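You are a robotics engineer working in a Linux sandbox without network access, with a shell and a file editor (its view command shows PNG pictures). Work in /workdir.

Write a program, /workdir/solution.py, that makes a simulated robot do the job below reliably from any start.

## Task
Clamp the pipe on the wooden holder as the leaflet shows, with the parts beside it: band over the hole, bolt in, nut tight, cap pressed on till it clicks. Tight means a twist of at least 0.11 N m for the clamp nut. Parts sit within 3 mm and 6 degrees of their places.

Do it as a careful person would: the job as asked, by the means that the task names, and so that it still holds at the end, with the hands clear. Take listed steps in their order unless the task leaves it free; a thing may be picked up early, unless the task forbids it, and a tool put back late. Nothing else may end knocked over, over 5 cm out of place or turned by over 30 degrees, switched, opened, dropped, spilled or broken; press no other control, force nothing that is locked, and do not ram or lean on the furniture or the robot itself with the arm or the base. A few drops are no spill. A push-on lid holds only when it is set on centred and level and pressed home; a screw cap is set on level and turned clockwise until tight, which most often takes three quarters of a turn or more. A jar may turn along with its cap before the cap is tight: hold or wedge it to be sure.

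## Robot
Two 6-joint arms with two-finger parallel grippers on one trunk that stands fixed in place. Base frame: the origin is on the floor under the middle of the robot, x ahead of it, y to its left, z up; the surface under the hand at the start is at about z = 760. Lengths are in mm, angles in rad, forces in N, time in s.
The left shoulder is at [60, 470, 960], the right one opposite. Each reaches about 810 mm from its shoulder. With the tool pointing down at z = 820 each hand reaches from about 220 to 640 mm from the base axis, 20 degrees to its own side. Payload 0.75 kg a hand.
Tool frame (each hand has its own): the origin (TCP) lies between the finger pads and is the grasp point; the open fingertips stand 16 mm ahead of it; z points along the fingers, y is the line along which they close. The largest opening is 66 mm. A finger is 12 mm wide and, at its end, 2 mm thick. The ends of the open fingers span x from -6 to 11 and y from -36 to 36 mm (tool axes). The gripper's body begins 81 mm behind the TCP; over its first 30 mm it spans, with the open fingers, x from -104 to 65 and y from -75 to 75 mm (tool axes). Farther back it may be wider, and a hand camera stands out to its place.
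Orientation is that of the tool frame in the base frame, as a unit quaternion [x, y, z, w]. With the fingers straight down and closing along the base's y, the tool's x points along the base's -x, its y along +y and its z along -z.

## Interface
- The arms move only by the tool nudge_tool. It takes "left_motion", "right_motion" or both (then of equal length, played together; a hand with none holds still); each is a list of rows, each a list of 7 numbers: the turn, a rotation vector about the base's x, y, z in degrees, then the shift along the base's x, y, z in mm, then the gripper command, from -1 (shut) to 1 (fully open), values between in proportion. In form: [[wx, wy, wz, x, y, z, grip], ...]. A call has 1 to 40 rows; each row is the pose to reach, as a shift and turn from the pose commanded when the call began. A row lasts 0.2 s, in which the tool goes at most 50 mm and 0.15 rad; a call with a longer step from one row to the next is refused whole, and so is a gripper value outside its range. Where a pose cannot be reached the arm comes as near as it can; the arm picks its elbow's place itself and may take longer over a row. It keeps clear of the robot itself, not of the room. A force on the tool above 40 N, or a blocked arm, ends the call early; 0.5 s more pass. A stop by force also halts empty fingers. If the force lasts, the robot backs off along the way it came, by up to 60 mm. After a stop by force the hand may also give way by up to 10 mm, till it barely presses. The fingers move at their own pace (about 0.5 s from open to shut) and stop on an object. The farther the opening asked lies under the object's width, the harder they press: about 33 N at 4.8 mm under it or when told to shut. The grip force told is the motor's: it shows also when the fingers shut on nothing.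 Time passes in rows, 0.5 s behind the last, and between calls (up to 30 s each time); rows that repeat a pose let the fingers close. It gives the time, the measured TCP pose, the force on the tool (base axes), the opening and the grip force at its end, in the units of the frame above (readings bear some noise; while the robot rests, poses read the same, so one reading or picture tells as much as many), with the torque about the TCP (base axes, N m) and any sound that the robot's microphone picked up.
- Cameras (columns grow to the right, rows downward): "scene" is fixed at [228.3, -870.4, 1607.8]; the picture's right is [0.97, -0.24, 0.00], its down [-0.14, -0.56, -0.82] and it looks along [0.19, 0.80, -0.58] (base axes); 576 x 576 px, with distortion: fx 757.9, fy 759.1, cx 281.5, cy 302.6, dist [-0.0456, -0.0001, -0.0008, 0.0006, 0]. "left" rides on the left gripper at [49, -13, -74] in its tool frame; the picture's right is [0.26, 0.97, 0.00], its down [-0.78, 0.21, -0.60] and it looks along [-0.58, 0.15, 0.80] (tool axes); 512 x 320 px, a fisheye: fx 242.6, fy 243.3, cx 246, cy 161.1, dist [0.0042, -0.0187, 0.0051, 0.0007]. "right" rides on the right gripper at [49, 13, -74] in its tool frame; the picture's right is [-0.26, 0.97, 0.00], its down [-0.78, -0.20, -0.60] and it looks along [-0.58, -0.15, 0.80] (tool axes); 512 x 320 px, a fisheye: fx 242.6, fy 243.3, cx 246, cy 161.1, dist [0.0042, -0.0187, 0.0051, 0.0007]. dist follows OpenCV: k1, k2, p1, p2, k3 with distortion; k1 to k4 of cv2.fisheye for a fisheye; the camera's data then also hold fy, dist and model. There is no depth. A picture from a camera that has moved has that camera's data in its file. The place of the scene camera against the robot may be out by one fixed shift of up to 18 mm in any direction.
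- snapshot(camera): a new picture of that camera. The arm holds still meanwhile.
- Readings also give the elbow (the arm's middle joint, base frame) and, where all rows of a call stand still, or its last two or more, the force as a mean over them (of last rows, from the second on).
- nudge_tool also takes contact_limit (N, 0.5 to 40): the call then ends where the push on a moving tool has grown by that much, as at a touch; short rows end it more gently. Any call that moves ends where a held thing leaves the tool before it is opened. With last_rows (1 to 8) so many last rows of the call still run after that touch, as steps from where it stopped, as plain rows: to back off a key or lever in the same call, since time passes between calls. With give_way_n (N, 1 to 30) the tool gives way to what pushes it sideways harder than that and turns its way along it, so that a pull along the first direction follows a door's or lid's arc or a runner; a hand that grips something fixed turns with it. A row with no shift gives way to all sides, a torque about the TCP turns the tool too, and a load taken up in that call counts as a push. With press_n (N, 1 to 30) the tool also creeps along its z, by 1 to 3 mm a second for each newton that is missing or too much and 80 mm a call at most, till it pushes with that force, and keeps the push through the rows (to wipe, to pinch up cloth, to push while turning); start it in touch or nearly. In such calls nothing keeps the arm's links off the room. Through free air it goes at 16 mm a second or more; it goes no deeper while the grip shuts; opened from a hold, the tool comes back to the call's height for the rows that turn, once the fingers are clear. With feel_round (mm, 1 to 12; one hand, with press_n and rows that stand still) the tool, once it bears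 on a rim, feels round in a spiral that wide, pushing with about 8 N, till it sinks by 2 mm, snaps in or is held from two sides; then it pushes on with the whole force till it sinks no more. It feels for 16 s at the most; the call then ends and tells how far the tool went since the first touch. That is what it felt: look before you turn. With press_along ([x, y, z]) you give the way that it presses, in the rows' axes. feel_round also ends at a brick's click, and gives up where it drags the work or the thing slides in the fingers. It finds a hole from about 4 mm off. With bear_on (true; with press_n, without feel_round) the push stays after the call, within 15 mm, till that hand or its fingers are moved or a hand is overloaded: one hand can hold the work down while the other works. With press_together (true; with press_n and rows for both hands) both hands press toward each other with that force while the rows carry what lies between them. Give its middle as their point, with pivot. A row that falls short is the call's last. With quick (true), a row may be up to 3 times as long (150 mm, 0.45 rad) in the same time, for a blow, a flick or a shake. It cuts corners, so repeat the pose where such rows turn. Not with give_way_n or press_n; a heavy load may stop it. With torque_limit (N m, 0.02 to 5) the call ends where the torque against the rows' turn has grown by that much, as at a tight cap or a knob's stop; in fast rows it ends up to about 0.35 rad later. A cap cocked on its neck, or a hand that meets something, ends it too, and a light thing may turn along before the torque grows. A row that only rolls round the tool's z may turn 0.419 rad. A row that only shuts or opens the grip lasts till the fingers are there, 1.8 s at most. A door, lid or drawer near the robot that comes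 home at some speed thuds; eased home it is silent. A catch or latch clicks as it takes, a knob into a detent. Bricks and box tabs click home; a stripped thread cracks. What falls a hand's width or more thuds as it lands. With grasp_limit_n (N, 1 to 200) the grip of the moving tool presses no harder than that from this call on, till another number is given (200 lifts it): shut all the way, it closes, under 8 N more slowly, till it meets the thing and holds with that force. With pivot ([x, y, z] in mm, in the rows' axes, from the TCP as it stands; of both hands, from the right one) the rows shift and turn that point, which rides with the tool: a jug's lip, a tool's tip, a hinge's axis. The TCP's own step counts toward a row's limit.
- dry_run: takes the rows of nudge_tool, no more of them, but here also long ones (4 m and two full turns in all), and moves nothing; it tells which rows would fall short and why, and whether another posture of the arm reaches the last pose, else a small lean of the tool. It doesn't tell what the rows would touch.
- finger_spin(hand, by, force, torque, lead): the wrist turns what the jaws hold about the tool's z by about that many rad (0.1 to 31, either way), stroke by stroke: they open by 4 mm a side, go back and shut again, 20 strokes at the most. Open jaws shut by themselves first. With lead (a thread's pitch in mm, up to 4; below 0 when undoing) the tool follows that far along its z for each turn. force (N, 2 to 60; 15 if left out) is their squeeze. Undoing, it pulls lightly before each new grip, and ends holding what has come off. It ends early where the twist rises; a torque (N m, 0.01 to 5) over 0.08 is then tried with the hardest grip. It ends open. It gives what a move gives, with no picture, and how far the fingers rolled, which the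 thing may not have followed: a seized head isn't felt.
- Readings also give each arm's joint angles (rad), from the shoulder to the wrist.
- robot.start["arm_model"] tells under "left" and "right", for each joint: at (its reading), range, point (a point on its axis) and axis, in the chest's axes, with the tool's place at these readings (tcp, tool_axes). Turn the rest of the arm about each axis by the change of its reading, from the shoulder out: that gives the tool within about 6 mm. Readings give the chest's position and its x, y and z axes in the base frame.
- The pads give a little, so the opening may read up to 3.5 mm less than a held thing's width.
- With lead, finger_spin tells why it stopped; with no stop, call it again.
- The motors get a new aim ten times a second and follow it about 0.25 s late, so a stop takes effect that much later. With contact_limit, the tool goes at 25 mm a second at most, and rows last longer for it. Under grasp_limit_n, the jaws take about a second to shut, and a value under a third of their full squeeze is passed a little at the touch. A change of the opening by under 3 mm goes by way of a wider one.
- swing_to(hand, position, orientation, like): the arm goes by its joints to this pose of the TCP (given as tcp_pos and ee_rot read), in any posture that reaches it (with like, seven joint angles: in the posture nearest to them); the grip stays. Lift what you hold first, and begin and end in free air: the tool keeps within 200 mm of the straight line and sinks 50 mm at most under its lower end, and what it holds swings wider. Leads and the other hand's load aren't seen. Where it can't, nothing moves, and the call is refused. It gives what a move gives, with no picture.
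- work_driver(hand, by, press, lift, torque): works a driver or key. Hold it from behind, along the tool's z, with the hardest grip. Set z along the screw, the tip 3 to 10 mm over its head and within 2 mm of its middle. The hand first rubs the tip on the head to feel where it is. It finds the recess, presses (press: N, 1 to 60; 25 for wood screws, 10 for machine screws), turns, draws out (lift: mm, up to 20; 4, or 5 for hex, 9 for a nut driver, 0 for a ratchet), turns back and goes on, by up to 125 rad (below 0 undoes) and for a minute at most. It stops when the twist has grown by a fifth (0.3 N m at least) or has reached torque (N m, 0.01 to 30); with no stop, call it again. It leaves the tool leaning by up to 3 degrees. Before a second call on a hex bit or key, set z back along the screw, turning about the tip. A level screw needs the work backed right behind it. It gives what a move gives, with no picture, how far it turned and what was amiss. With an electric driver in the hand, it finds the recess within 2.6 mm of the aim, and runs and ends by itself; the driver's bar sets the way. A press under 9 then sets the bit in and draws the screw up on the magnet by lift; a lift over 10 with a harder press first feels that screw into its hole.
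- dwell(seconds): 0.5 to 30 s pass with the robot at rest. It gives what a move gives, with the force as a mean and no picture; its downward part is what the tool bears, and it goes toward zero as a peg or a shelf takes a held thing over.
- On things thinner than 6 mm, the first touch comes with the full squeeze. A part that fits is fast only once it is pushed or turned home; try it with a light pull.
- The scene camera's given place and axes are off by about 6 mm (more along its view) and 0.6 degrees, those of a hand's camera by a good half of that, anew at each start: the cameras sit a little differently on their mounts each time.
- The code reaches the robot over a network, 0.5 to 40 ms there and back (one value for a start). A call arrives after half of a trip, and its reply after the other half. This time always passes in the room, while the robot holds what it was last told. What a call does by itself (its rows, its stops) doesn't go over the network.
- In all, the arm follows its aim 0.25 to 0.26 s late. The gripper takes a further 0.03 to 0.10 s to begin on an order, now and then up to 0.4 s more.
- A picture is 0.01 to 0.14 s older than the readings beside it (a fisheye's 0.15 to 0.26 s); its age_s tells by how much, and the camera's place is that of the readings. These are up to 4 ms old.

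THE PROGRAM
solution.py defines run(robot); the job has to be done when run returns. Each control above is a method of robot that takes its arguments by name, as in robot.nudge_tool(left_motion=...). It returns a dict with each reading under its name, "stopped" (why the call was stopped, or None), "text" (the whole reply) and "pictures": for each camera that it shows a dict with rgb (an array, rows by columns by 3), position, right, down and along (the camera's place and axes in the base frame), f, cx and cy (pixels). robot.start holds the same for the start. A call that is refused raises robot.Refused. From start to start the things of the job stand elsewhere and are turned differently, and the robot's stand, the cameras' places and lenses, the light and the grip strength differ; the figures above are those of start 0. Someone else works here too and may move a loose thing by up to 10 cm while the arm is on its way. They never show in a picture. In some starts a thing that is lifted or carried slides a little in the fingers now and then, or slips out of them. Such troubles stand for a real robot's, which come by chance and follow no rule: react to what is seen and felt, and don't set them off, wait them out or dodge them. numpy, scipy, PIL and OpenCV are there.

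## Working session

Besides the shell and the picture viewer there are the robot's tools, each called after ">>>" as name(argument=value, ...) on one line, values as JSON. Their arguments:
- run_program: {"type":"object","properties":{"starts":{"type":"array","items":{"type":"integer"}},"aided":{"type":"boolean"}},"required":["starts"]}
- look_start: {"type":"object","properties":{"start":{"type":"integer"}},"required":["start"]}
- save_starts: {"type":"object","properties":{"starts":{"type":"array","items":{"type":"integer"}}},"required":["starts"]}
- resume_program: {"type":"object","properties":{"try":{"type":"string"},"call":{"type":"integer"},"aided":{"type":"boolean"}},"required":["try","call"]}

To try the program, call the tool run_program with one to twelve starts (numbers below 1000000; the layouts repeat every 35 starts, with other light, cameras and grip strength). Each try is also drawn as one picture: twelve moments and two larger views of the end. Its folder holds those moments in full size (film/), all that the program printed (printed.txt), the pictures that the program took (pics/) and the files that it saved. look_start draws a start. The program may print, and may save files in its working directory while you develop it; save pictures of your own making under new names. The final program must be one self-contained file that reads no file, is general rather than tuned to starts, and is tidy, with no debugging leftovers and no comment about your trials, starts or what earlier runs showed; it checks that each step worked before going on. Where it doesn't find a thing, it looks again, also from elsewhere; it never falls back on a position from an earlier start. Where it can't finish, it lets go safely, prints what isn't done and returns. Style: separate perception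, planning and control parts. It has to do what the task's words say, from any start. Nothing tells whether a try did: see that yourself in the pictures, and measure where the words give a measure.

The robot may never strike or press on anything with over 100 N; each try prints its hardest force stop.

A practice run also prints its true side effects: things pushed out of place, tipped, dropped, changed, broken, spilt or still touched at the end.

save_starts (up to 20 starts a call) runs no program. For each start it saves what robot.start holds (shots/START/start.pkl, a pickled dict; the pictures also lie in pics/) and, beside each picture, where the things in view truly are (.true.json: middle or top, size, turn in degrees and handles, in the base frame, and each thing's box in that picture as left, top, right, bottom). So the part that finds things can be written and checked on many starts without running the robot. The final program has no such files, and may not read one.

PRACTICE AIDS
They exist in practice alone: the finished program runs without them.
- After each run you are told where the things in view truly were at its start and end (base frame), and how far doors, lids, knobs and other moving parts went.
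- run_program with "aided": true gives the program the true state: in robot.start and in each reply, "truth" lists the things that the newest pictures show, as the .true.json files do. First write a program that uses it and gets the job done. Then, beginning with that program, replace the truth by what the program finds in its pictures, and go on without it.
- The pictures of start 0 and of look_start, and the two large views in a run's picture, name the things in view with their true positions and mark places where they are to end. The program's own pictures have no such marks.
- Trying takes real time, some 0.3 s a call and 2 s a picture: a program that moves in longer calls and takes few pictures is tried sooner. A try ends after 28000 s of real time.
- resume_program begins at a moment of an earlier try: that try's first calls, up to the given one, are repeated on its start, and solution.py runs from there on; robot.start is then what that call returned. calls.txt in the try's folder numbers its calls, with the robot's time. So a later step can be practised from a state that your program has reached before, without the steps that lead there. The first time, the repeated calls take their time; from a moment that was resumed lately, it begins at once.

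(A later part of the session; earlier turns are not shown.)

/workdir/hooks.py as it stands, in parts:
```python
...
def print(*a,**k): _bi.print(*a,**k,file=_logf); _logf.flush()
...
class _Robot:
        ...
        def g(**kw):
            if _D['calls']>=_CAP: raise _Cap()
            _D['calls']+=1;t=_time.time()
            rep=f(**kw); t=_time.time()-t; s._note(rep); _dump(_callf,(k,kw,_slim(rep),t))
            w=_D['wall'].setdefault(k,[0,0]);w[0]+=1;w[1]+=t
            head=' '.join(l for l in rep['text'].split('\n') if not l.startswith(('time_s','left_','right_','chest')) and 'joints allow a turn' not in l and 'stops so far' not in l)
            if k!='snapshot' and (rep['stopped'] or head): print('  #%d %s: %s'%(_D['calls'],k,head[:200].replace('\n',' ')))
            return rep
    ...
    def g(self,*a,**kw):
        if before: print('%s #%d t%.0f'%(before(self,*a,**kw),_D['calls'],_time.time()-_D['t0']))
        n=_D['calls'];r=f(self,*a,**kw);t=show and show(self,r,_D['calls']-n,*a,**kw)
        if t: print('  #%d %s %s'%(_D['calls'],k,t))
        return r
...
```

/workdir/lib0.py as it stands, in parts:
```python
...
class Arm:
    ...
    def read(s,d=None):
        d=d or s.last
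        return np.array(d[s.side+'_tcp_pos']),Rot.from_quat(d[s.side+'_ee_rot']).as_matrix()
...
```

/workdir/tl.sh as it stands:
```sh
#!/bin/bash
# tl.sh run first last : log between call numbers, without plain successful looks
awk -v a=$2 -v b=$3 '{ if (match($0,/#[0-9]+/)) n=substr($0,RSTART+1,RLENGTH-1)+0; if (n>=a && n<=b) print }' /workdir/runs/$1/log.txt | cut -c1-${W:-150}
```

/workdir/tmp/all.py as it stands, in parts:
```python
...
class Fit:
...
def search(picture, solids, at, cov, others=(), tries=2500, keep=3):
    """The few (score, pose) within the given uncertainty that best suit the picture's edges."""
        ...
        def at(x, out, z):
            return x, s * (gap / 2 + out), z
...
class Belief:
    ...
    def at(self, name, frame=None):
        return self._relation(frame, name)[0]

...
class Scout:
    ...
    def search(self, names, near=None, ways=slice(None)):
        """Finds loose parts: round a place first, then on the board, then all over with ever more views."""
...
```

View /workdir/tmp/a.png

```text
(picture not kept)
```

```bash
cd /workdir && cat src/b_fit.py
```

```text
# ======================================================================================
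# Perception: solids, pictures, and the fit of a solid's edges to a picture
# ======================================================================================

PLAIN, PALE, DARK = 0, 1, 2   # an edge's inner side: anything, greyer than wood, darker


def along_line(a, b, step):
    n = max(1, int(round(np.linalg.norm(b - a) / step)))
    return a + np.outer((np.arange(n) + 0.5) / n, b - a), np.tile(unit(b - a), (n, 1))


class Hull:
    """A convex solid round some points, which only hides other things."""

    weight = 0

    def __init__(self, points):
        planes = np.unique(ConvexHull(points).equations.round(4), axis=0)
        self.normals, self.offsets = planes[:, :3], -planes[:, 3]

    def hides(self, points, eye, margin):
        start = points @ self.normals.T - self.offsets - margin
        rate = (eye - points) @ self.normals.T
        at = -start / np.where(np.abs(rate) < 1e-9, 1e-9, rate)
        enter = np.where(rate < 0, at, 0).max(1)
        leave = np.where(rate >= 0, at, 1).min(1)
        return np.maximum(enter, 0) < np.minimum(leave, 1)


class Prism(Hull):
    """A convex outline in x, y drawn out from z0 to z1, and set at a pose."""

    def __init__(self, outline, z0, z1, at=None, kind=PLAIN, step=4.0, weight=1.0, skip=()):
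        self.at = np.eye(4) if at is None else at
        self.kind, self.weight = kind, weight
        outline = np.asarray(outline, float)
        n = len(outline)
        low, high = (apply(self.at, np.c_[outline, np.full(n, z)]) for z in (z0, z1))
        up = self.at[:3, 2]
        sides = unit(np.cross(np.roll(low, -1, 0) - low, up))
        self.normals = np.vstack([sides, -up, up])
        self.offsets = np.einsum('ij,ij->i', self.normals, np.vstack([low, low[0], high[0]]))
        self.lines = []
        for i in range(n):
            j = (i + 1) % n
            for a, b, faces in ((low[i], low[j], (i, n)), (high[i], high[j], (i, n + 1)),
                                (low[j], high[j], (i, j))):
                if not set(faces) & set(skip):
                    self.lines.append((along_line(a, b, step), faces))

    def edges(self, eye):
        facing = self.normals @ eye > self.offsets
        for (points, tangents), (f, g) in self.lines:
            if facing[f] or facing[g]:
                outward = np.tile(unit(self.normals[f] + self.normals[g]), (len(points), 1))
                outline = facing[f] != facing[g]
                yield points, tangents, outward, self.kind if outline else PLAIN, \
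                    self.weight * (1.0 if outline else 0.6)


def box(x, y, z, **style):
    return Prism([(x[0], y[0]), (x[1], y[0]), (x[1], y[1]), (x[0], y[1])], *z, **style)


class Cylinder:
    """A round solid along the z of a pose; rims tells which of its two ends show as edges."""

    def __init__(self, radius, z0, z1, at=None, kind=PLAIN, step=4.0, weight=1.0,
                 rims=(True, True), sides=True):
        self.at = np.eye(4) if at is None else at
        self.radius, self.ends, self.rims, self.sides = radius, (z0, z1), rims, sides
        self.kind, self.step, self.weight = kind, step, weight

    def edges(self, eye):
        rot, r = self.at[:3, :3], self.radius
        e = apply(inverse(self.at), eye)
        towards, far = np.arctan2(e[1], e[0]), np.hypot(e[0], e[1])
        half = np.arccos(min(1.0, r / far))
        if self.sides and far > r:
            for a in (towards - half, towards + half):
                out = np.array([np.cos(a), np.sin(a), 0])
                points, tangents = along_line(r * out + self.ends[0] * Z,
                                              r * out + self.ends[1] * Z, self.step)
                yield apply(self.at, points), tangents @ rot.T, \
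                    np.tile(rot @ out, (len(points), 1)), self.kind, self.weight
        a = np.linspace(0, 2 * np.pi, max(12, int(2 * np.pi * r / self.step)), endpoint=False)
        out = np.c_[np.cos(a), np.sin(a), 0 * a]
        near = np.abs(wrap(a - towards)) < half
        for z, sign, shown in zip(self.ends, (-1, 1), self.rims):
            facing = sign * (e[2] - z) > 0
            groups = ((~near, True), (near, False)) if facing else ((near, True),)
            for chosen, outline in groups if shown else ():
                o = out[chosen]
                yield apply(self.at, r * o + z * Z), np.cross(Z, o) @ rot.T, \
                    unit(o + sign * Z) @ rot.T, self.kind if outline else PLAIN, \
                    self.weight * (1.0 if outline else 0.6)

    def hides(self, points, eye, margin):
        back = inverse(self.at)
        p = apply(back, points)
        d = apply(back, eye) - p
        a = (d[:, :2] ** 2).sum(1) + 1e-9
        b = (p[:, :2] * d[:, :2]).sum(1)
        root = b * b - a * ((p[:, :2] ** 2).sum(1) - (self.radius + margin) ** 2)
        s = np.sqrt(np.maximum(root, 0))
        dz = np.where(np.abs(d[:, 2]) < 1e-9, 1e-9, d[:, 2])
        t0, t1 = (self.ends[0] - margin - p[:, 2]) / dz, (self.ends[1] + margin - p[:, 2]) / dz
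        enter = np.maximum.reduce([(-b - s) / a, np.minimum(t0, t1), 0 * a])
        leave = np.minimum.reduce([(-b + s) / a, np.maximum(t0, t1), 1 + 0 * a])
        return (root > 0) & (enter < leave)


class Stroke:
    """Edges that hide nothing: lines through corners, with the inner side on their left."""

    def __init__(self, corners, normal, kind=PLAIN, step=2.0, weight=1.0):
        corners, self.normal = np.asarray(corners, float), np.asarray(normal, float)
        parts = [along_line(a, b, step) for a, b in zip(corners, corners[1:])]
        self.points, self.tangents = (np.vstack(p) for p in zip(*parts))
        self.kind, self.weight = kind, weight

    def edges(self, eye):
        yield self.points, self.tangents, np.cross(self.tangents, self.normal), \
            self.kind, self.weight

    def hides(self, points, eye, margin):
        return np.zeros(len(points), bool)


class Edges:
    """The edge points of some solids that an eye sees; others are (pose, solids) in the way."""

    def __init__(self, solids, eye, others=()):
        found = [e for s in solids if s.weight for e in s.edges(eye) if len(e[0])]
        self.points, self.tangents, self.outward = (
            np.vstack([e[i] for e in found]) for i in range(3))
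        self.kinds, self.weights = (
            np.concatenate([np.full(len(e[0]), e[i]) for e in found]) for i in (3, 4))
        hidden = np.zeros(len(self.points), bool)
        for solid in solids:
            hidden |= solid.hides(self.points, eye, -0.25)
        for at, things in others:
            back = inverse(at)
            points, other_eye = apply(back, self.points), apply(back, eye)
            for solid in things:
                hidden |= solid.hides(points, other_eye, -0.8)
        self.keep(~hidden)

    def keep(self, chosen):
        for name in ('points', 'tangents', 'outward', 'kinds', 'weights'):
            setattr(self, name, getattr(self, name)[chosen])


class Picture:
    """A camera's picture with its lens, its colour features and the pixels that can be used."""

    DIRECTIONS = 16

    def __init__(self, data):
        self.rgb = np.asarray(data['rgb'])
        self.focal = np.array([data['f'], data.get('fy', data['f'])])
        self.centre = np.array([data['cx'], data['cy']])
        self.dist = np.asarray(data.get('dist', np.zeros(5)), float)
        self.fisheye = data.get('model') == 'fisheye'
        axes = np.array([data['right'], data['down'], data['along']], float).T
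        self.told = pose(data['position'], Rotation.from_matrix(axes).as_matrix())
        smooth = cv2.GaussianBlur(self.rgb.astype(np.float32), (0, 0), 0.6)
        r, g, b = cv2.split(smooth)
        self.light = np.sqrt((r + g + b) / 765 + 0.01)
        self.grey = (b - (r + g) / 2) / (b + (r + g) / 2 + 30)
        self.features = cv2.merge([self.light, 1.3 * self.grey, (r - g) / (r + g + 30)])
        rows, cols = np.indices(r.shape)
        self.usable = np.ones(r.shape, np.uint8)
        if self.fisheye:
            self.usable[np.hypot(cols - self.centre[0], rows - self.centre[1]) > 256] = 0
        self.usable[[0, 1, -2, -1]] = 0
        self.usable[:, [0, 1, -2, -1]] = 0
        self._maps = {}

    def project(self, p):
        k = self.dist
        if self.fisheye:
            r = np.hypot(p[..., 0], p[..., 1]) + 1e-9
            t = np.arctan2(r, p[..., 2])
            s = t * t
            scale = t * (1 + s * (k[0] + s * (k[1] + s * (k[2] + s * k[3])))) / r
        else:
            depth = np.maximum(p[..., 2], 1e-3)
            s = np.minimum((p[..., 0] ** 2 + p[..., 1] ** 2) / depth ** 2, 1.0)
            scale = (1 + s * (k[0] + s * k[1])) / depth
        return self.centre + self.focal * p[..., :2] * scale[..., None]

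    def index(self, pixels):
        h, w = self.usable.shape
        return np.clip(pixels[..., 1] + 0.5, 0, h - 1).astype(np.int32), \
            np.clip(pixels[..., 0] + 0.5, 0, w - 1).astype(np.int32)

    def shows(self, pixels):
        return self.usable[self.index(pixels)] > 0

    def sample(self, image, pixels):
        grid = np.atleast_3d(pixels.astype(np.float32).T).T if pixels.ndim < 3 else \
            pixels.astype(np.float32)
        found = cv2.remap(image, grid.reshape(-1, pixels.shape[-2], 2), None, cv2.INTER_LINEAR,
                          borderMode=cv2.BORDER_REPLICATE)
        return found.reshape(pixels.shape[:-1] + image.shape[2:])

    def forget_maps(self):
        self._maps.clear()

    def edge_maps(self, kind, reach):
        """How much each pixel looks like an edge of this kind, for each outward direction."""
        if (kind, reach) in self._maps:
            return self._maps[kind, reach]
        maps = np.empty((self.DIRECTIONS,) + self.usable.shape, np.uint8)
        if reach:
            square = np.ones((2 * reach + 1,) * 2, np.uint8)
            for i, m in enumerate(self.edge_maps(kind, 0)):
                maps[i] = cv2.blur(cv2.dilate(m, square), (reach // 2 * 2 + 3,) * 2)
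        else:
            gx, gy = ([cv2.Sobel(f, -1, *d, scale=0.25) for f in cv2.split(self.features)]
                      for d in ((1, 0), (0, 1)))
            xx, xy, yy = (sum(p * q for p, q in zip(u, v)) for u, v in ((gx, gx), (gx, gy), (gy, gy)))
            half = self.DIRECTIONS // 2
            ways = [(float(np.cos(a)), float(np.sin(a))) for a in np.arange(half) * np.pi / half]
            sizes = [cv2.sqrt(np.abs(c * c * xx + 2 * c * s * xy + s * s * yy)) for c, s in ways]
            for i, (c, s) in enumerate(ways):
                light, grey = c * gx[0] + s * gy[0], c * gx[1] + s * gy[1]
                across = 0.9 * sizes[(i + half // 2) % half]
                for j, sign in ((i, 1), (i + half, -1)):
                    g = np.maximum(contrast(sizes[i], sign * light, sign * grey, kind) - across, 0)
                    maps[j] = cv2.divide(g, g + 0.06, scale=255, dtype=cv2.CV_8U) * self.usable
        self._maps[kind, reach] = maps
        return maps


def contrast(size, lighter, greyer, kind):
    """How well a change of the features from inside to outside suits an edge's kind."""
    if kind == PALE:
        return np.maximum(0.6 * size - 0.9 * greyer, 0)
    if kind == DARK:
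        return size * (lighter > 0)
    return size


class Fit:
    """Where a thing stands in a camera's frame, and how well the picture bears that out."""

    def __init__(self, at, info, pull, support, count):
        self.at, self.info, self.pull = at, info, pull
        self.support, self.count = support, count
        self.merit = (support - 0.2) * count ** 0.5


def linearise(picture, edges, at):
    """Pixels, outward pixel normals, and how the pixels move with the thing's own motion."""
    rot = at[:3, :3]
    p = apply(at, edges.points)
    pixels = picture.project(p)
    by_shift = np.stack([(picture.project(p + 0.05 * axis) - pixels) / 0.05 for axis in rot.T], -1)
    by_turn = np.cross(edges.points[:, None], by_shift)
    tangent = np.einsum('nij,nj->ni', by_shift, edges.tangents)
    normals = unit(tangent[:, ::-1] * (1, -1))
    outward = np.einsum('nij,nj,ni->n', by_shift, edges.outward, normals)
    return pixels, normals * np.where(outward < 0, -1, 1)[:, None], \
        np.concatenate([by_shift, by_turn], -1)


def edge_scores(picture, edges, pixels, normals, reach):
    """The mean edge response for each of many placings of the same edge points."""
    bins = np.round(np.arctan2(normals[..., 1], normals[..., 0]) / (2 * np.pi)
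                    * picture.DIRECTIONS).astype(int) % picture.DIRECTIONS
    rows, cols = picture.index(pixels)
    flat = rows * picture.usable.shape[1] + cols
    response = np.zeros(flat.shape, np.float32)
    for kind in np.unique(edges.kinds):
        i = edges.kinds == kind
        response[:, i] = picture.edge_maps(kind, reach).take(
            flat[:, i] + bins[i] * picture.usable.size)
    response[picture.usable.take(flat) == 0] = 50 + 6 * reach
    return response @ edges.weights / edges.weights.sum() / 255


def search(picture, solids, at, cov, others=(), tries=2500, keep=3):
    """The few (score, pose) within the given uncertainty that best suit the picture's edges."""
    edges = Edges(solids, inverse(at)[:3, 3], others)
    if len(edges.points) < 4:
        return [(0.0, at)]
    rng = np.random.default_rng(0)
    edges.keep(rng.permutation(len(edges.points))[:160])
    pixels, normals, motion = linearise(picture, edges, at)
    root = np.linalg.cholesky(cov + 1e-12 * np.eye(6))
    motion = (motion @ root).reshape(-1, 6)
    size = np.sqrt((motion ** 2).sum() / len(pixels))
    guesses = 1.2 * rng.standard_normal((tries, 6))
    guesses[0] = 0
    _, gains, axes = np.linalg.svd(motion / np.sqrt(len(pixels)), full_matrices=False)
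    for reach in [r for r in (6, 3) if r < size / 2] + [1, 1]:
        moved = np.float32(pixels + (guesses @ motion.T).reshape(len(guesses), -1, 2))
        scores = edge_scores(picture, edges, moved, normals, reach) - 0.004 * (guesses ** 2).sum(1)
        order = np.argsort(-scores)[:40]
        best = guesses[order]
        width = np.minimum(0.5, 0.6 * reach / gains)
        guesses = np.vstack([best, np.repeat(best, 30, 0)
                             + (rng.standard_normal((1200, 6)) * width) @ axes])
    chosen = []
    for score, guess in zip(scores[order], best):
        if all(np.linalg.norm(gains * (axes @ (guess - c))) > 2.5 for _, c in chosen):
            chosen.append((score, guess))
    return [(score, at @ twist_pose(root @ c)) for score, c in chosen[:keep]]


def edge_candidates(picture, edges, pixels, normals, reach):
    """Offsets along each normal at which the picture has an edge, and their strengths."""
    steps = np.arange(-reach - 1, reach + 1.01, 0.5)
    line = pixels[:, None] + steps[:, None] * normals[:, None]
    side = (normals[:, ::-1] * (1, -1))[:, None]
    profile = sum(picture.sample(picture.features, line + s * side) for s in (-1, 0, 1)) / 3
    change = profile[:, 3:] - profile[:, :-3]
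    strength = np.zeros(change.shape[:2])
    for kind in np.unique(edges.kinds):
        c = change[edges.kinds == kind]
        strength[edges.kinds == kind] = contrast(np.linalg.norm(c, axis=-1), c[..., 0], c[..., 1], kind)
    before, here, after = strength[:, :-2], strength[:, 1:-1], strength[:, 2:]
    peak = (here >= before) & (here > after) & (here > 0.012)
    offsets = steps[2:-3] + 0.25 + 0.25 * (after - before) / np.maximum(
        2 * here - before - after, 1e-6) * peak
    return offsets, peak * here / (here + 0.05)


def refine(picture, solids, at, prior, cov, others=()):
    """Robust least squares of the edge offsets, starting from at and held by the prior."""
    weight_of_prior = np.linalg.inv(cov + 1e-12 * np.eye(6))
    fit = Fit(prior, np.zeros((6, 6)), np.zeros(6), 0.0, 0)
    for widths in ((2.5, 2.0, 1.5), (1.2, 1.0, 0.8), (0.7, 0.7, 0.7)):
        edges = Edges(solids, inverse(at)[:3, 3], others)
        edges.keep(picture.shows(picture.project(apply(at, edges.points))))
        if len(edges.points) < 6:
            return fit
        pixels, normals, motion = linearise(picture, edges, at)
        rate = np.einsum('ni,nij->nj', normals, motion)
        offsets, strength = edge_candidates(picture, edges, pixels, normals, 5)
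        away = twist_of(inverse(prior) @ at)
        step, each = np.zeros(6), np.arange(len(pixels))
        for width in widths:
            miss = offsets - (rate @ step)[:, None]
            belief = strength / (1 + (miss / (1.6 * width)) ** 2) ** 2
            best = belief.argmax(1)
            weights = belief[each, best] * edges.weights / 0.8
            info = rate.T @ (rate * weights[:, None])
            pull = rate.T @ (weights * offsets[each, best])
            step = np.linalg.solve(info + weight_of_prior, pull - weight_of_prior @ away)
        at = at @ twist_pose(step)
        support = belief[each, best] @ edges.weights / edges.weights.sum()
        fit = Fit(at, info, pull - info @ step, support, len(pixels))
    return fit


def locate(picture, solids, prior, cov, others=(), **how):
    """The best fit of the solids near a prior pose; cov is in the thing's own frame."""
    weight_of_prior = np.linalg.inv(cov + 1e-12 * np.eye(6))

    def merit(fit):
        away = twist_of(inverse(prior) @ fit.at)
        return fit.merit - 0.03 * away @ weight_of_prior @ away

    return max((refine(picture, solids, at, prior, cov, others)
                for _, at in search(picture, solids, prior, cov, others, **how)), key=merit)


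def scan(picture, solids, at, shifts, others=()):
    """How well the solids suit a picture at a pose moved by each of some shifts."""
    edges = Edges(solids, inverse(at)[:3, 3], others)
    if len(edges.points) < 4:
        return np.zeros(len(shifts))
    pixels = np.float32(picture.project(apply(at, edges.points) + shifts[:, None]))
    scores = edge_scores(picture, edges, pixels, linearise(picture, edges, at)[1], 1)
    return (scores - 0.35) * edges.weights.sum() ** 0.5


def seen_from(at, others):
    """The (pose, solids) of other things, carried into the frame of a thing at this pose."""
    return [(inverse(at) @ place, solids) for place, solids in others]


def best_fits(picture, solids, guesses, cov, others=(), keep=2):
    """Fits from the most promising of many guessed poses, best first; others as the camera has them."""
    found = sorted((search(picture, solids, at, cov, seen_from(at, others), 1500, 1)[0] for at in guesses),
                   key=lambda f: -f[0])
    fits = [locate(picture, solids, at, cov / 16 + spread(0.5, 0.5), seen_from(at, others), tries=500, keep=1)
            for _, at in found[:keep]]
    return sorted(fits, key=lambda fit: -fit.merit)
```

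```bash
cd /workdir && ls runs | awk -F_ '{print $1}' | uniq -c | tail -12; du -sh runs; df -h . | tail -1; cat show.py | head -40; cat > tmp/o1.py <<'EOF'
import sys,glob,os;sys.path.insert(0,'/workdir')
import numpy as np,cv2
for s in sorted(map(int,os.listdir('/workdir/shots'))):
    o='%3d'%s
    for c in('left','right'):
        f=f'/workdir/shots/{s}/pics/000_{c}.png'
        if not os.path.exists(f): continue
        im=cv2.imread(f).astype(float);b,g,r=cv2.split(im)
        wood=(r>b+12)&(r>120)
        o+=' | clip %.2f wood p85 r%3.0f g%3.0f b%3.0f'%((g[wood]>250).mean(),*[np.percentile(x[wood],85) for x in(r,g,b)])
    print(o)
EOF
./py tmp/o1.py
```

```text
      6 015
      5 016
      3 017
      2 018
     12 019
      6 020
      6 021
      6 022
      6 023
      6 024
      6 025
      6 026
5.9G	runs
/dev/vda        252G  7.7G   74G  10% /
"""python3 show.py rundir [first last | n1,n2] [scale] [zoom name]"""
from dev import *
import sys
def stream(f):
    with open(f,'rb') as h:
        while True:
            try: yield pickle.load(h)
            except (EOFError,pickle.UnpicklingError): return
def loadrun(d,keep=lambda r:True):
    if os.path.exists(d+'/pics.stream'):
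        R={}
        for x in stream(d+'/pics.stream'):
            if x['kind']=='pic':
                if keep(x): x['data']['rgb']=cv2.imdecode(x['data']['rgb'],1);x['after']=x['before'];x['fits']={};R[x['key']]=x
            elif x['key'] in R: r=R[x['key']];r['after']=x['after'];r['fits'][x['name']]=x['fit']
        R=list(R.values())
    else: R=pickle.load(open(d+'/pics.pkl','rb'))
    for r in R:
        for k in('before','after'):
            b=Belief();b.__dict__.update(r[k]);r[k]=b
            if b.cov is None: b.cov=np.zeros((6*len(b.slots),)*2)
    return R
def recpic(r):
    p=Picture(r['data']);p.camera=r['side']+' camera';mask_fingers(p,r['before'].at(p.camera,r['side']),r['gap']);return p
def items(r,names=None,which='after'):
    B=r[which];cam=r['side']+' camera';N=[n for n in SHAPES if n in B.known]
    return [(SHAPES[n],B.at(n,cam),[(B.at(o,n),SHAPES[o]) for o in N if o!=n],(0,0,255) if n!='holder' else (255,0,0)) for n in (names or r['fits']) if n in N]
if __name__=='__main__':
    R=loadrun(sys.argv[1]);sel=sys.argv[2];zoom=sys.argv[3] if len(sys.argv)>3 else None
    if '-' in sel: a,b=map(int,sel.split('-'));R=[r for r in R if a<=r['no']<=b]
    else: R=[r for r in R if r['no'] in list(map(int,sel.split(',')))]
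    ims=[];raw=os.environ.get('RAW');sc=float(os.environ.get('SC',3 if zoom else 1))
    for r in R:
        p=recpic(r);it=[] if raw else items(r)
        if zoom:
            c=p.project(apply(r['after'].at(zoom.split(':')[0],p.camera),eval(zoom.split(':')[1]) if ':' in zoom else [0,0,0]))
            ims.append(draw(p,it,sc,c,(400,320),'%d %s'%(r['no'],r['side'])))
        else: ims.append(draw(p,it,sc,label='%d %s'%(r['no'],r['side'])))
    sheet(ims,min(len(ims),int(os.environ.get('COLS',4 if zoom else 3))))
  0 | clip 0.00 wood p85 r253 g242 b222 | clip 0.23 wood p85 r255 g253 b217
  1 | clip 0.00 wood p85 r248 g240 b205 | clip 0.00 wood p85 r232 g236 b199
  2 | clip 0.35 wood p85 r255 g255 b217 | clip 0.00 wood p85 r249 g240 b186
  3 | clip 0.46 wood p85 r255 g255 b232 | clip 0.00 wood p85 r233 g239 b212
  4 | clip 0.35 wood p85 r255 g255 b227 | clip 0.15 wood p85 r255 g250 b231
  5 | clip 0.00 wood p85 r206 g201 b159 | clip 0.00 wood p85 r224 g223 b175
  6 | clip 0.00 wood p85 r207 g192 b155 | clip 0.00 wood p85 r236 g218 b165
  7 | clip 0.00 wood p85 r227 g205 b160 | clip 0.35 wood p85 r255 g255 b215
  8 | clip 0.00 wood p85 r236 g218 b167 | clip 0.00 wood p85 r246 g224 b172
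  9 | clip 0.32 wood p85 r255 g255 b222 | clip 0.21 wood p85 r255 g254 b203
 10 | clip 0.00 wood p85 r255 g242 b206 | clip 0.00 wood p85 r235 g221 b177
 11 | clip 0.03 wood p85 r250 g240 b194 | clip 0.36 wood p85 r255 g255 b219
 12 | clip 0.00 wood p85 r232 g233 b215 | clip 0.39 wood p85 r255 g255 b227
 13 | clip 0.00 wood p85 r225 g209 b165 | clip 0.00 wood p85 r248 g228 b174
 14 | clip 0.26 wood p85 r255 g255 b224 | clip 0.17 wood p85 r255 g253 b199
 15 | clip 0.03 wood p85 r239 g237 b209 | clip 0.00 wood p85 r249 g241 b208
 16 | clip 0.00 wood p85 r255 g233 b182 | clip 0.06 wood p85 r255 g243 b180
 17 | clip 0.00 wood p85 r243 g229 b187 | clip 0.04 wood p85 r255 g244 b194
 18 | clip 0.60 wood p85 r255 g255 b235 | clip 0.44 wood p85 r255 g255 b225
 19 | clip 0.00 wood p85 r244 g229 b189 | clip 0.36 wood p85 r255 g255 b223
 21 | clip 0.00 wood p85 r221 g221 b196 | clip 0.00 wood p85 r226 g220 b189
 22 | clip 0.08 wood p85 r255 g247 b186 | clip 0.09 wood p85 r254 g247 b191
 23 | clip 0.00 wood p85 r253 g228 b175 | clip 0.00 wood p85 r238 g225 b167
 24 | clip 0.46 wood p85 r255 g255 b230 | clip 0.21 wood p85 r255 g253 b202
 25 | clip 0.26 wood p85 r255 g255 b216 | clip 0.00 wood p85 r222 g207 b161
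 26 | clip 0.00 wood p85 r241 g238 b219 | clip 0.17 wood p85 r254 g252 b201
 27 | clip 0.00 wood p85 r236 g223 b185 | clip 0.00 wood p85 r235 g234 b191
 28 | clip 0.01 wood p85 r235 g235 b209 | clip 0.24 wood p85 r252 g253 b227
 29 | clip 0.21 wood p85 r255 g253 b232 | clip 0.22 wood p85 r254 g254 b225
 30 | clip 0.09 wood p85 r255 g246 b191 | clip 0.00 wood p85 r241 g215 b163
 31 | clip 0.37 wood p85 r255 g255 b230 | clip 0.03 wood p85 r249 g243 b202
 32 | clip 0.34 wood p85 r255 g255 b228 | clip 0.00 wood p85 r242 g219 b170
 33 | clip 0.00 wood p85 r244 g220 b162 | clip 0.13 wood p85 r255 g249 b184
 34 | clip 0.13 wood p85 r250 g250 b221 | clip 0.37 wood p85 r255 g255 b226
```

```bash
cd /workdir && W=160 ./tl.sh 026_start44 386 470 | grep -v -E "holder ok| band ok" | head -90
```

```text
  #386 l bolt ok 0.17 n23 d0.2/0 (-33.4 -1.4 37.9) t0 y-0 E(1.9 -0.7 -0.1) T t0 y83
  #386 l nut ok 0.18 n60 d0.9/1 (-33.1 -2.2 59.5) t0 y1 E(2.2 -1.6 2.7) T t0 y114
  #386 review {'band': np.True_, 'bolt': np.True_, 'nut': np.False_}
FIT_CAP  #386 t1150
INSPECT cap #386 t1150
  #389 r cap ok 0.47 n65 d2.3/0 (-37.2 -333.4 0.5) t0 y-0 E(0.1 -0.7 1.0) T t0 y1
  #389 plan cap ('right', 5, False)
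PICK right cap #389 t1162
  #392 r cap ok 0.45 n66 d1.4/0 (-37.0 -333.1 0.6) t0 y-75 E(0.4 -0.4 1.1) T t0 y1
  #394 r cap ok 0.41 n66 d0.7/0 (-36.9 -333.0 0.6) t0 y-75 E(0.4 -0.2 1.1) T t0 y1
  #397 r cap ok 0.29 n65 d0.3/0 (-36.9 -333.0 0.6) t0 y-75 E(0.4 -0.2 1.1) T t0 y1
  #399 settle r True n2 q2 1.14 (1.0 1.3 -0.9)(-0.2 -0.2 0.6) F(4 4 -1)
  #400 step r (0.2 1.2 -1.7)(-0.8 -0.5 0.4) F(-4 -4 2) tip(-35.1 -337.6 11.4)
  #401 settle r True n1 q2 1.15 (-0.1 1.1 -0.2)(-1.0 -0.5 0.4) F(0 1 -0)
  #402 set_gap r 31.7 f 33.2
  #404 r cap ok 0.26 n42 d1.2/1 (-36.9 -333.3 31.9) t1 y-74 E(-0.5 -1.6 -0.6) T t0 y2 slip(0 0 -1 0 1 -0)
SLIP_ON  #404 t1189
  #406 r cap ok 0.45 n40 d0.9/2 (0.6 -97.0 56.4) t75 y-75 E(-0.1 -1.4 0.9) T t76 y1 slip(-0 1 -1 0 -1 -0)
  #408 r band NO 0.11 n9 d0.0/0 (0.0 -1.0 49.3) r-0.0 y0 E(1.3 -0.3 -0.7) T t0 y0
  #408 r cap ok 0.55 n41 d0.9/2 (1.2 -96.6 56.9) t73 y-75 E(0.4 -1.8 1.8) T t76 y1 slip(-0 1 -0 0 -3 -0)
  #409 l cap ok 0.32 n82 d1.1/0 (1.5 -96.3 56.2) t73 y-75 E(0.6 -1.5 1.1) T t76 y1 slip(-0 1 -0 1 -3 0)
  #410 line r (-0.1 1.0 0.8)(-0.1 -0.5 0.3) F(0 2 2) tip(1.5 -99.5 52.8)
  #411 r cap ok 0.46 n41 d0.5/0 (-0.2 -86.9 56.5) t77 y-74 E(0.2 -1.3 1.6) T t80 y1 slip(-0 1 -0 0 -3 0)
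  #412 l cap ok 0.33 n67 d0.8/0 (-0.1 -86.6 55.9) t77 y-74 E(0.3 -1.1 1.0) T t80 y1 slip(-0 1 -0 0 -3 0)
  #413 line r (15.7 -18.9 -6.3)(-1.0 -0.8 -1.4) F(0 -6 3) tip(17.4 -93.2 37.5)
  #414 r cap ok 0.35 n42 d0.3/2 (16.6 -81.6 43.3) t90 y-74 E(1.8 -1.4 0.2) T t99 y1 slip(0 1 -1 -0 -1 0)
  #415 l cap ok 0.37 n34 d0.5/0 (16.8 -81.3 43.1) t91 y-74 E(2.0 -1.1 -0.0) T t99 y1 slip(0 1 -1 -0 -1 0)
  #416 line r (1.5 -0.8 0.2)(-0.0 -0.6 -0.2) F(0 0 -5) tip(2.9 -104.6 52.8)
  #417 r cap ok 0.39 n42 d0.3/1 (2.0 -91.0 55.7) t78 y-74 E(1.4 -0.5 0.5) T t85 y2 slip(-0 1 -1 -0 0 0)
  #418 l cap ok 0.34 n68 d0.1/0 (2.0 -91.0 55.6) t78 y-74 E(1.5 -0.5 0.4) T t85 y2 slip(-0 1 -1 -0 0 0)
  #419 line r (0.9 0.3 1.2)(-0.0 -0.4 0.1) F(-9 -8 2) tip(2.3 -100.8 53.9)
  #420 r cap ok 0.36 n42 d0.3/0 (1.0 -87.9 56.4) t77 y-75 E(1.3 -1.4 0.4) T t83 y2 slip(-0 1 -1 0 1 0)
  #421 l cap ok 0.34 n66 d0.1/0 (1.0 -87.9 56.5) t78 y-75 E(1.3 -1.4 0.4) T t83 y2 slip(-0 1 -1 1 1 0)
  #422 settle r True n1 q2 1.10 (0.6 -2.3 0.2)(0.1 -0.4 0.6) F(3 2 -2)
  #423 line r (15.9 -18.2 -5.8)(-1.0 -0.9 -1.3) F(1 -6 3) tip(17.4 -93.3 38.5)
  #424 r cap ok 0.38 n42 d0.4/1 (16.5 -81.5 43.5) t90 y-74 E(1.7 -1.3 -0.4) T t97 y1 slip(-0 1 -1 -0 2 0)
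  #425 l cap ok 0.39 n34 d0.2/0 (16.6 -81.4 43.7) t90 y-74 E(1.8 -1.2 -0.3) T t97 y1 slip(-0 1 -1 -0 2 0)
  #426 line r (1.4 -0.2 0.7)(0.2 -0.6 -0.0) F(0 -1 -5) tip(2.8 -104.3 53.5)
  #427 r band NO 0.42 n16 d0.0/0 (0.0 -1.9 49.3) r0.0 y0 E(1.3 -1.2 -0.7) T t0 y0
  #427 r cap ok 0.39 n43 d0.3/1 (1.8 -90.7 55.8) t78 y-74 E(2.3 -1.2 -0.3) T t85 y3 slip(-1 1 -1 -0 3 0)
  #428 l cap ok 0.33 n68 d0.3/0 (1.8 -90.8 56.2) t78 y-74 E(2.3 -1.3 -0.0) T t85 y3 slip(-1 1 -1 -0 3 0)
  #429 line r (0.6 1.1 -0.2)(0.0 -0.6 0.1) F(-10 -8 0) tip(2.0 -100.1 52.4)
  #430 r cap ok 0.35 n43 d0.3/1 (0.5 -86.6 55.6) t77 y-74 E(1.0 -1.1 0.5) T t84 y2 slip(-1 1 -1 -0 3 0)
  #431 l cap ok 0.31 n66 d0.1/0 (0.6 -86.6 55.6) t77 y-74 E(1.0 -1.1 0.6) T t84 y2 slip(-1 1 -1 -0 3 0)
  #432 line r (15.2 -18.2 -6.4)(-0.8 -0.8 -1.2) F(-1 -8 3) tip(16.8 -93.5 37.8)
  #433 r cap ok 0.40 n43 d0.4/1 (15.8 -81.1 42.7) t90 y-75 E(1.9 -0.9 -0.2) T t97 y2 slip(-1 1 -1 -0 4 0)
  #434 l cap ok 0.40 n33 d0.4/0 (15.9 -81.1 43.0) t90 y-75 E(2.0 -0.9 0.1) T t97 y2 slip(-1 1 -1 0 4 0)
  #435 line r (3.0 -0.8 0.6)(0.3 -0.7 -0.1) F(2 -0 -5) tip(4.4 -105.2 53.1)
  #436 r band NO 0.32 n11 d0.0/0 (0.0 -0.9 49.3) r0.0 y0 E(1.3 -0.2 -0.7) T t0 y0
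  #436 r cap ok 0.38 n43 d0.2/2 (3.0 -91.5 55.6) t77 y-73 E(1.6 -1.0 -0.5) T t85 y3 slip(-1 1 -1 -1 5 0)
  #437 l cap ok 0.31 n68 d0.1/0 (2.9 -91.6 55.7) t78 y-73 E(1.6 -1.0 -0.4) T t85 y3 slip(-1 1 -1 -1 5 0)
  #438 line r (2.8 -0.9 -0.0)(0.1 -0.6 -0.0) F(-9 -9 1) tip(4.3 -102.4 52.5)
  #439 r band NO 0.44 n11 d0.0/0 (0.0 -1.2 49.3) r0.0 y0 E(1.3 -0.5 -0.7) T t0 y0
  #439 r cap ok 0.38 n43 d0.2/1 (3.1 -89.3 55.0) t77 y-74 E(1.7 -1.8 0.1) T t84 y3 slip(-1 1 -1 -1 5 0)
  #440 l cap ok 0.29 n65 d0.3/0 (3.2 -89.4 55.3) t77 y-74 E(1.8 -1.8 0.3) T t84 y3 slip(-2 1 -1 -1 5 0)
  #442 settle r True n2 q2 1.05 (0.9 -1.8 0.5)(0.8 0.0 0.4) F(-6 -5 -0)
  #443 line r (15.3 -18.2 -6.2)(-1.2 -0.6 -1.3) F(0 -6 2) tip(17.0 -93.7 37.8)
  #444 r cap ok 0.41 n43 d0.6/1 (16.0 -81.8 43.1) t88 y-75 E(2.3 -1.6 -0.4) T t98 y2 slip(-2 1 0 -1 5 0)
  #445 l cap ok 0.30 n34 d0.2/0 (16.1 -81.7 43.2) t88 y-75 E(2.4 -1.5 -0.3) T t98 y2 slip(-2 1 0 -1 5 0)
  #446 line r (2.0 -0.6 1.4)(-0.1 -0.8 0.2) F(0 0 -5) tip(3.5 -104.6 53.6)
Setback: the cap did not go onto the pipe.
FREE_HANDS  #446 t1342
BACK_OUT  #447 t1345
  #449 line r (-0.5 1.4 0.3)(-0.1 -0.5 0.2) F(11 11 -4) tip(4.1 -108.0 54.9)
LAY_ASIDE right #449 t1349
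PUT_DOWN right #449 t1349
  #452 r cap ok 0.30 n43 d0.3/1 (-149.1 -0.8 25.9) t1 y31 E(1.3 -0.9 0.4) T t10 y108 slip(-2 1 0 -0 6 0)
  #453 line r (-0.6 0.8 -2.0)(-0.3 0.1 0.6) F(-0 -0 3) tip(-145.6 2.6 16.9)
  #454 line r (0.9 2.4 4.6)(0.3 -0.3 0.1) F(-2 -6 6) tip(-144.7 5.0 14.5)
  #455 line r (0.9 3.2 4.4)(0.4 -0.3 0.3) F(-3 -7 5) tip(-143.9 8.2 14.3)
  #456 line r (0.8 2.7 4.3)(0.3 -0.2 0.4) F(-4 -8 5) tip(-143.0 11.0 14.3)
TAKE_STOCK cap #461 t1393
  #463 l bolt ok 0.23 n31 d0.3/0 (-34.1 -1.1 37.9) t0 y-0 E(1.2 -0.4 -0.1) T t0 y83
  #463 l nut ok 0.25 n68 d0.1/1 (-34.3 -1.2 56.9) t0 y51 E(1.0 -0.4 0.1) T t0 y114
  #465 l bolt ok 0.24 n31 d0.1/0 (-34.3 -0.7 37.9) t0 y0 E(0.9 -0.0 -0.1) T t0 y83
  #465 l nut ok 0.21 n68 d0.2/1 (-34.3 -0.9 57.0) t0 y51 E(1.0 -0.2 0.1) T t0 y114
  #467 l bolt NO 0.14 n23 d0.0/0 (-33.3 -1.7 38.0) t0 y0 E(2.0 -1.0 0.0) T t0 y83
  #467 l nut ok 0.19 n68 d0.7/1 (-33.6 -2.2 59.4) t0 y49 E(1.7 -1.5 2.5) T t0 y114
  #467 review {'band': np.True_, 'bolt': np.True_, 'nut': np.True_}
FIT_CAP  #467 t1411
INSPECT cap #467 t1411
  #469 l cap ok 0.55 n65 d2.7/0 (-147.6 10.2 0.4) t0 y30 E(0.7 -0.1 0.9) T t0 y109
  #469 plan cap ('right', 5, False)
PICK right cap #469 t1418
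```

```bash
cd /workdir && SC=4 COLS=3 ./py show.py runs/026_start44 411,412,415,420,421,425 "holder:(0,-85,50)"; grep -n -A14 "^def on_pipe" src/*.py; grep -n -E "^(MOUTHS|CAP|PIPE)" -A2 src/c_models.py
```

```text
src/c_models.py:133:def on_pipe(name, depth, rise=0.0, nose=0.0):
src/c_models.py-134-    """A part with its mouth so far over the pipe's end, raised, and tipped down."""
src/c_models.py-135-    return pose((0, PIPE_END + depth, PIPE_Z + rise)) @ spin(X, -nose * DEG) @ inverse(MOUTHS[name])
src/c_models.py-136-
src/c_models.py-137-
src/c_models.py-138-def depth_on_pipe(name, place):
src/c_models.py-139-    return (place @ MOUTHS[name])[1, 3] - PIPE_END
src/c_models.py-140-
src/c_models.py-141-
src/c_models.py-142-def is_on_pipe(name, place, depth):
src/c_models.py-143-    """Whether a part is in line with the pipe, and so far over its end."""
src/c_models.py-144-    mouth = place @ MOUTHS[name]
src/c_models.py-145-    return depth_on_pipe(name, place) > depth and np.hypot(mouth[0, 3], mouth[2, 3] - PIPE_Z) < 6 \
src/c_models.py-146-        and mouth[1, 1] > np.cos(16 * DEG)
src/c_models.py-147-
55:PIPE_Z, PIPE_END, BLOCK_Z, BOARD_Z = 50.0, -79.2, 37.0, 17.5
56-ALONG_Y = spin(X, -np.pi / 2)
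57-ON_PIPE = pose((0, 0, PIPE_Z))
--
109:CAP_R, CAP_H, NUT_H, BOLT_H = 16.5, 27.0, 8.3, 30.0
110:CAP = [Cylinder(CAP_R, 0, CAP_H - 2.3, None, PALE, 3), Stroke(circle(0, 0, 0, 13.5, 24), Z, DARK, 3)]
111-NUT = [Prism(hexagon(14.3), 0, NUT_H, None, PALE, 2), *(Stroke(circle(0, 0, z, 4.8, 16), Z, DARK) for z in (0, NUT_H))]
112-BOLT = [Cylinder(10, 2.5, 5, None, PALE, 2.5, sides=False),
--
129:CAP_DEPTH = 18.6                             # how far the cap goes over the pipe
130:MOUTHS = {'band': pose(38 * Y), 'cap': spin(X, -np.pi / 2)}   # each with its y out of the part
131-
132-
```

View /workdir/tmp/a.png

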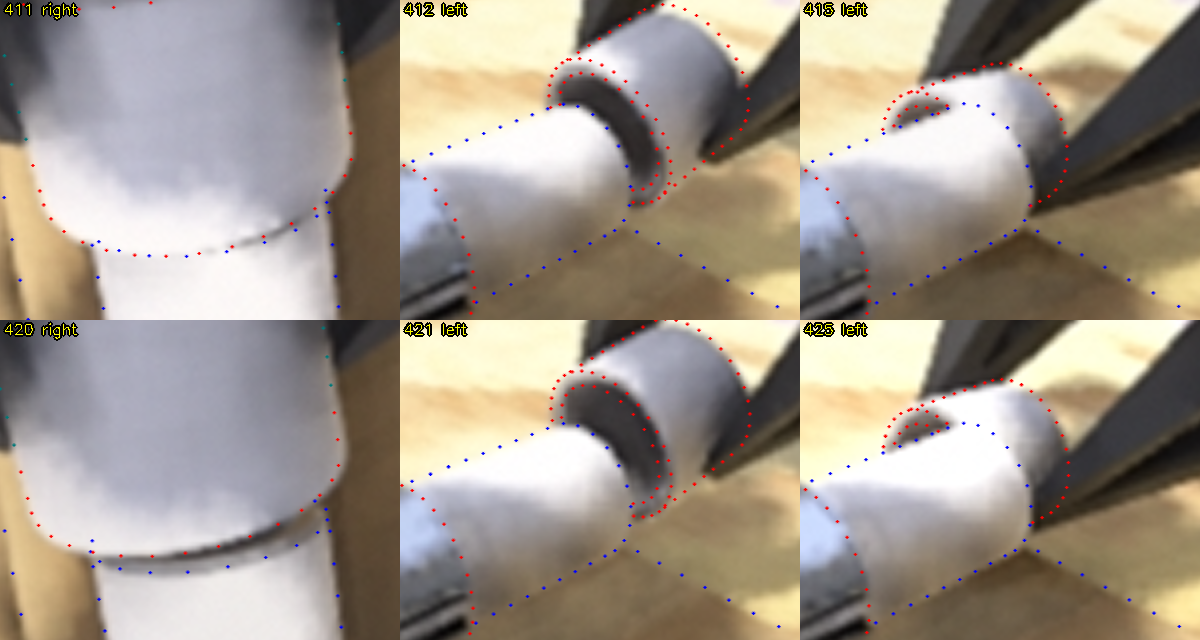

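```bash
cd /workdir && cat > tmp/s1.py <<'EOF'
import re,glob,sys
for d in sorted(glob.glob('/workdir/runs/02[1-9]_start*')+glob.glob('/workdir/runs/03*_start*')):
    if len(sys.argv)>2 and d.split('/')[-1][:3]<sys.argv[2]: continue
    L=open(d+'/log.txt').read().split('\n');name=sys.argv[1];on=False;last=None;H=[l for l in L if l.startswith('LAYOUT')];H=H[0][7:] if H else ''
    o=[];first=True
    for i,l in enumerate(L):
        if l.startswith('SLIP_ON'): on=True;first=True;st=None
        elif re.match('[A-Z]',l): on=False
        if not on: continue
        m=re.search(r'(\w) %s ok [\d.]+ n\d+ d\S+ \((.*?)\) \S+ \S+ E\((.*?)\) T t(\d+) y(-?\d+)'%name,l)
        if m: last=m;st=None
        s=re.search(r'settle (\w) \w+ n\d+ q2 \S+ \((.*?)\)',l)
        if s: st=s.group(2)
        m=re.search(r'line (\w) \((.*?)\)\((.*?)\) F\((.*?)\) tip',l)
        if m and last and i+1<len(L):
            e=[float(x) for x in m.group(2).split()]
            p=[float(x) for x in last.group(2).split()]
            y0=p[1]+(38 if name=='band' else 0)
            prev=[k for k in range(i-1,0,-1) if ' line ' in L[k] or L[k].startswith('SLIP')][0]
            # the entry is the second line after a look-move-look
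            cnt=sum(' line ' in x for x in L[[k for k in range(i,0,-1) if L[k].startswith('SLIP')][0]:i+1])
            if cnt%3==2:
                if first or len(sys.argv)>3: o.append('%s at(%s) E(%s) T%s/%s st(%s) -> (%s)'%(m.group(1),last.group(2),last.group(3),last.group(4),last.group(5),st,m.group(2)))
                else: o[-1]+=' %.0f'%e[0]
                first=False
    for x in o: print(d.split('/')[-1].replace('_start','/'),H.split()[0] if H else '',x)
EOF
python3 tmp/s1.py cap
```

```text
021/11 11 r at(0.1 -85.9 53.0) E(1.5 -3.3 -0.9) T80/22 st(2.4 3.8 9.9) -> (5.8 -5.8 -6.2) 9 9
021/11 11 l at(-0.6 -88.0 56.4) E(0.7 -0.5 0.3) T77/17 st(1.1 2.1 0.7) -> (-0.3 1.0 0.4)
021/14 14 l at(-1.6 -88.9 54.2) E(-0.2 -1.3 1.3) T78/33 st(-0.4 -0.4 -1.6) -> (-1.4 -3.2 0.5)
021/18 18 r at(0.7 -87.5 52.9) E(2.1 -1.9 0.1) T76/-32 st(0.2 0.4 0.4) -> (1.3 -1.8 0.2)
021/4 4 l at(0.7 -87.2 55.2) E(1.1 -0.7 0.2) T76/56 st(None) -> (-0.1 -2.3 1.0)
022/12 12 r at(0.2 -88.6 54.2) E(1.6 -2.0 0.3) T78/176 st(0.6 -0.8 0.5) -> (-0.1 -0.6 -0.2)
022/25 25 l at(-3.1 -85.6 55.4) E(1.4 -1.1 0.4) T77/39 st(0.7 2.4 -0.6) -> (-2.5 -14.7 3.8) -0
022/34 34 l at(-1.5 -86.7 54.0) E(1.0 -1.2 0.0) T81/6 st(-0.8 -0.2 -0.4) -> (-0.4 -4.0 0.1)
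022/5 5 r at(-0.1 -90.0 53.4) E(1.2 -1.4 -0.4) T78/-172 st(0.5 -3.0 -1.1) -> (0.4 -3.1 0.1)
023/11 11 l at(0.8 -87.2 52.0) E(1.2 -1.6 2.5) T77/4 st(0.1 1.3 -0.0) -> (0.1 -2.4 2.2)
023/12 12 r at(-1.2 -88.8 54.2) E(1.3 -2.3 0.2) T78/175 st(1.1 -0.1 1.9) -> (0.6 -0.5 0.2)
023/25 25 l at(0.2 -88.8 53.7) E(1.6 -1.3 0.8) T77/37 st(-0.8 -0.0 -1.6) -> (-0.3 -2.0 0.4)
023/5 5 r at(0.2 -88.1 53.2) E(1.4 -1.5 -0.5) T78/-173 st(-0.3 -1.4 -0.9) -> (0.5 -3.8 -0.0)
023/6 6 r at(1.1 -89.6 53.2) E(1.2 -2.0 0.4) T77/110 st(0.9 -3.0 -1.0) -> (0.1 -1.3 -0.1)
024/1 1 r at(-0.1 -88.2 54.8) E(1.4 -1.7 1.9) T79/-178 st(None) -> (0.1 -2.9 1.0)
024/2 2 r at(0.5 -90.2 53.9) E(1.5 -2.6 0.1) T77/-12 st(0.8 -2.9 0.2) -> (0.9 -2.5 0.3)
024/22 22 r at(-1.4 -88.9 56.1) E(0.9 -1.3 2.2) T79/177 st(-0.2 -1.6 -1.6) -> (0.4 -3.6 2.1)
024/7 7 r at(0.1 -89.5 52.6) E(1.1 -1.9 -0.2) T76/170 st(0.6 -1.7 -0.7) -> (0.5 -3.5 0.4)
024/8 8 r at(-0.6 -88.7 53.3) E(1.6 -2.1 0.5) T77/-34 st(-0.2 -2.1 -1.3) -> (0.9 -1.2 0.3)
025/17 17 r at(0.6 -87.4 53.7) E(1.8 -1.9 0.8) T80/-22 st(0.6 -0.8 -0.9) -> (0.2 -1.4 1.0)
025/19 19 r at(-0.4 -87.4 54.1) E(1.0 -1.9 1.1) T81/-169 st(None) -> (0.2 -5.2 0.3)
025/29 29 r at(0.2 -86.4 55.2) E(1.6 -1.9 1.3) T80/-17 st(None) -> (0.5 -2.0 1.1)
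026/39 4 l at(-0.8 -87.9 54.5) E(0.5 -0.4 0.4) T77/19 st(1.0 0.7 0.1) -> (-0.3 -1.4 0.8)
026/44 9 r at(-0.1 -86.6 55.9) E(0.3 -1.1 1.0) T80/1 st(None) -> (15.7 -18.9 -6.3) 16 15 15
026/44 9 r at(1.9 -88.2 54.8) E(1.2 -1.7 0.9) T80/1 st(1.7 -0.9 1.0) -> (13.8 -18.8 -7.7) 1
026/44 9 r at(1.9 -89.5 53.0) E(1.2 -1.9 1.2) T80/0 st(1.1 -1.5 0.2) -> (13.4 -18.6 -7.7) 2 3 3
026/44 9 l at(-0.7 -88.6 54.5) E(0.6 -3.0 0.8) T103/-164 st(-1.6 -1.9 -0.2) -> (-11.7 -19.1 6.1) -13 -11 -12
026/44 9 l at(-2.2 -90.3 54.5) E(1.3 -2.7 1.6) T104/-164 st(-0.9 -2.6 -0.5) -> (-11.1 -19.5 6.0) -13 -12 -13
026/44 9 l at(0.6 -87.6 55.4) E(0.9 -2.0 2.4) T103/-155 st(None) -> (-12.4 -19.6 5.3) -12 -12 -12
026/44 9 l at(-1.7 -88.6 56.2) E(1.5 -3.1 1.3) T104/-158 st(-2.1 -0.7 1.1) -> (-12.4 -19.5 6.7) -12 -12 -12
026/44 9 l at(-1.7 -88.9 56.0) E(0.5 -2.4 2.2) T104/-159 st(-1.6 0.1 0.7) -> (-12.0 -19.3 6.0) -13 -12 -12
026/45 10 r at(-0.2 -88.3 53.9) E(0.1 -2.8 0.1) T79/115 st(1.7 0.3 1.1) -> (-0.2 -1.1 0.8)
026/49 14 l at(-1.2 -88.9 54.3) E(1.1 -0.4 0.2) T77/180 st(0.6 0.7 -1.1) -> (-0.2 -0.4 0.9)
```

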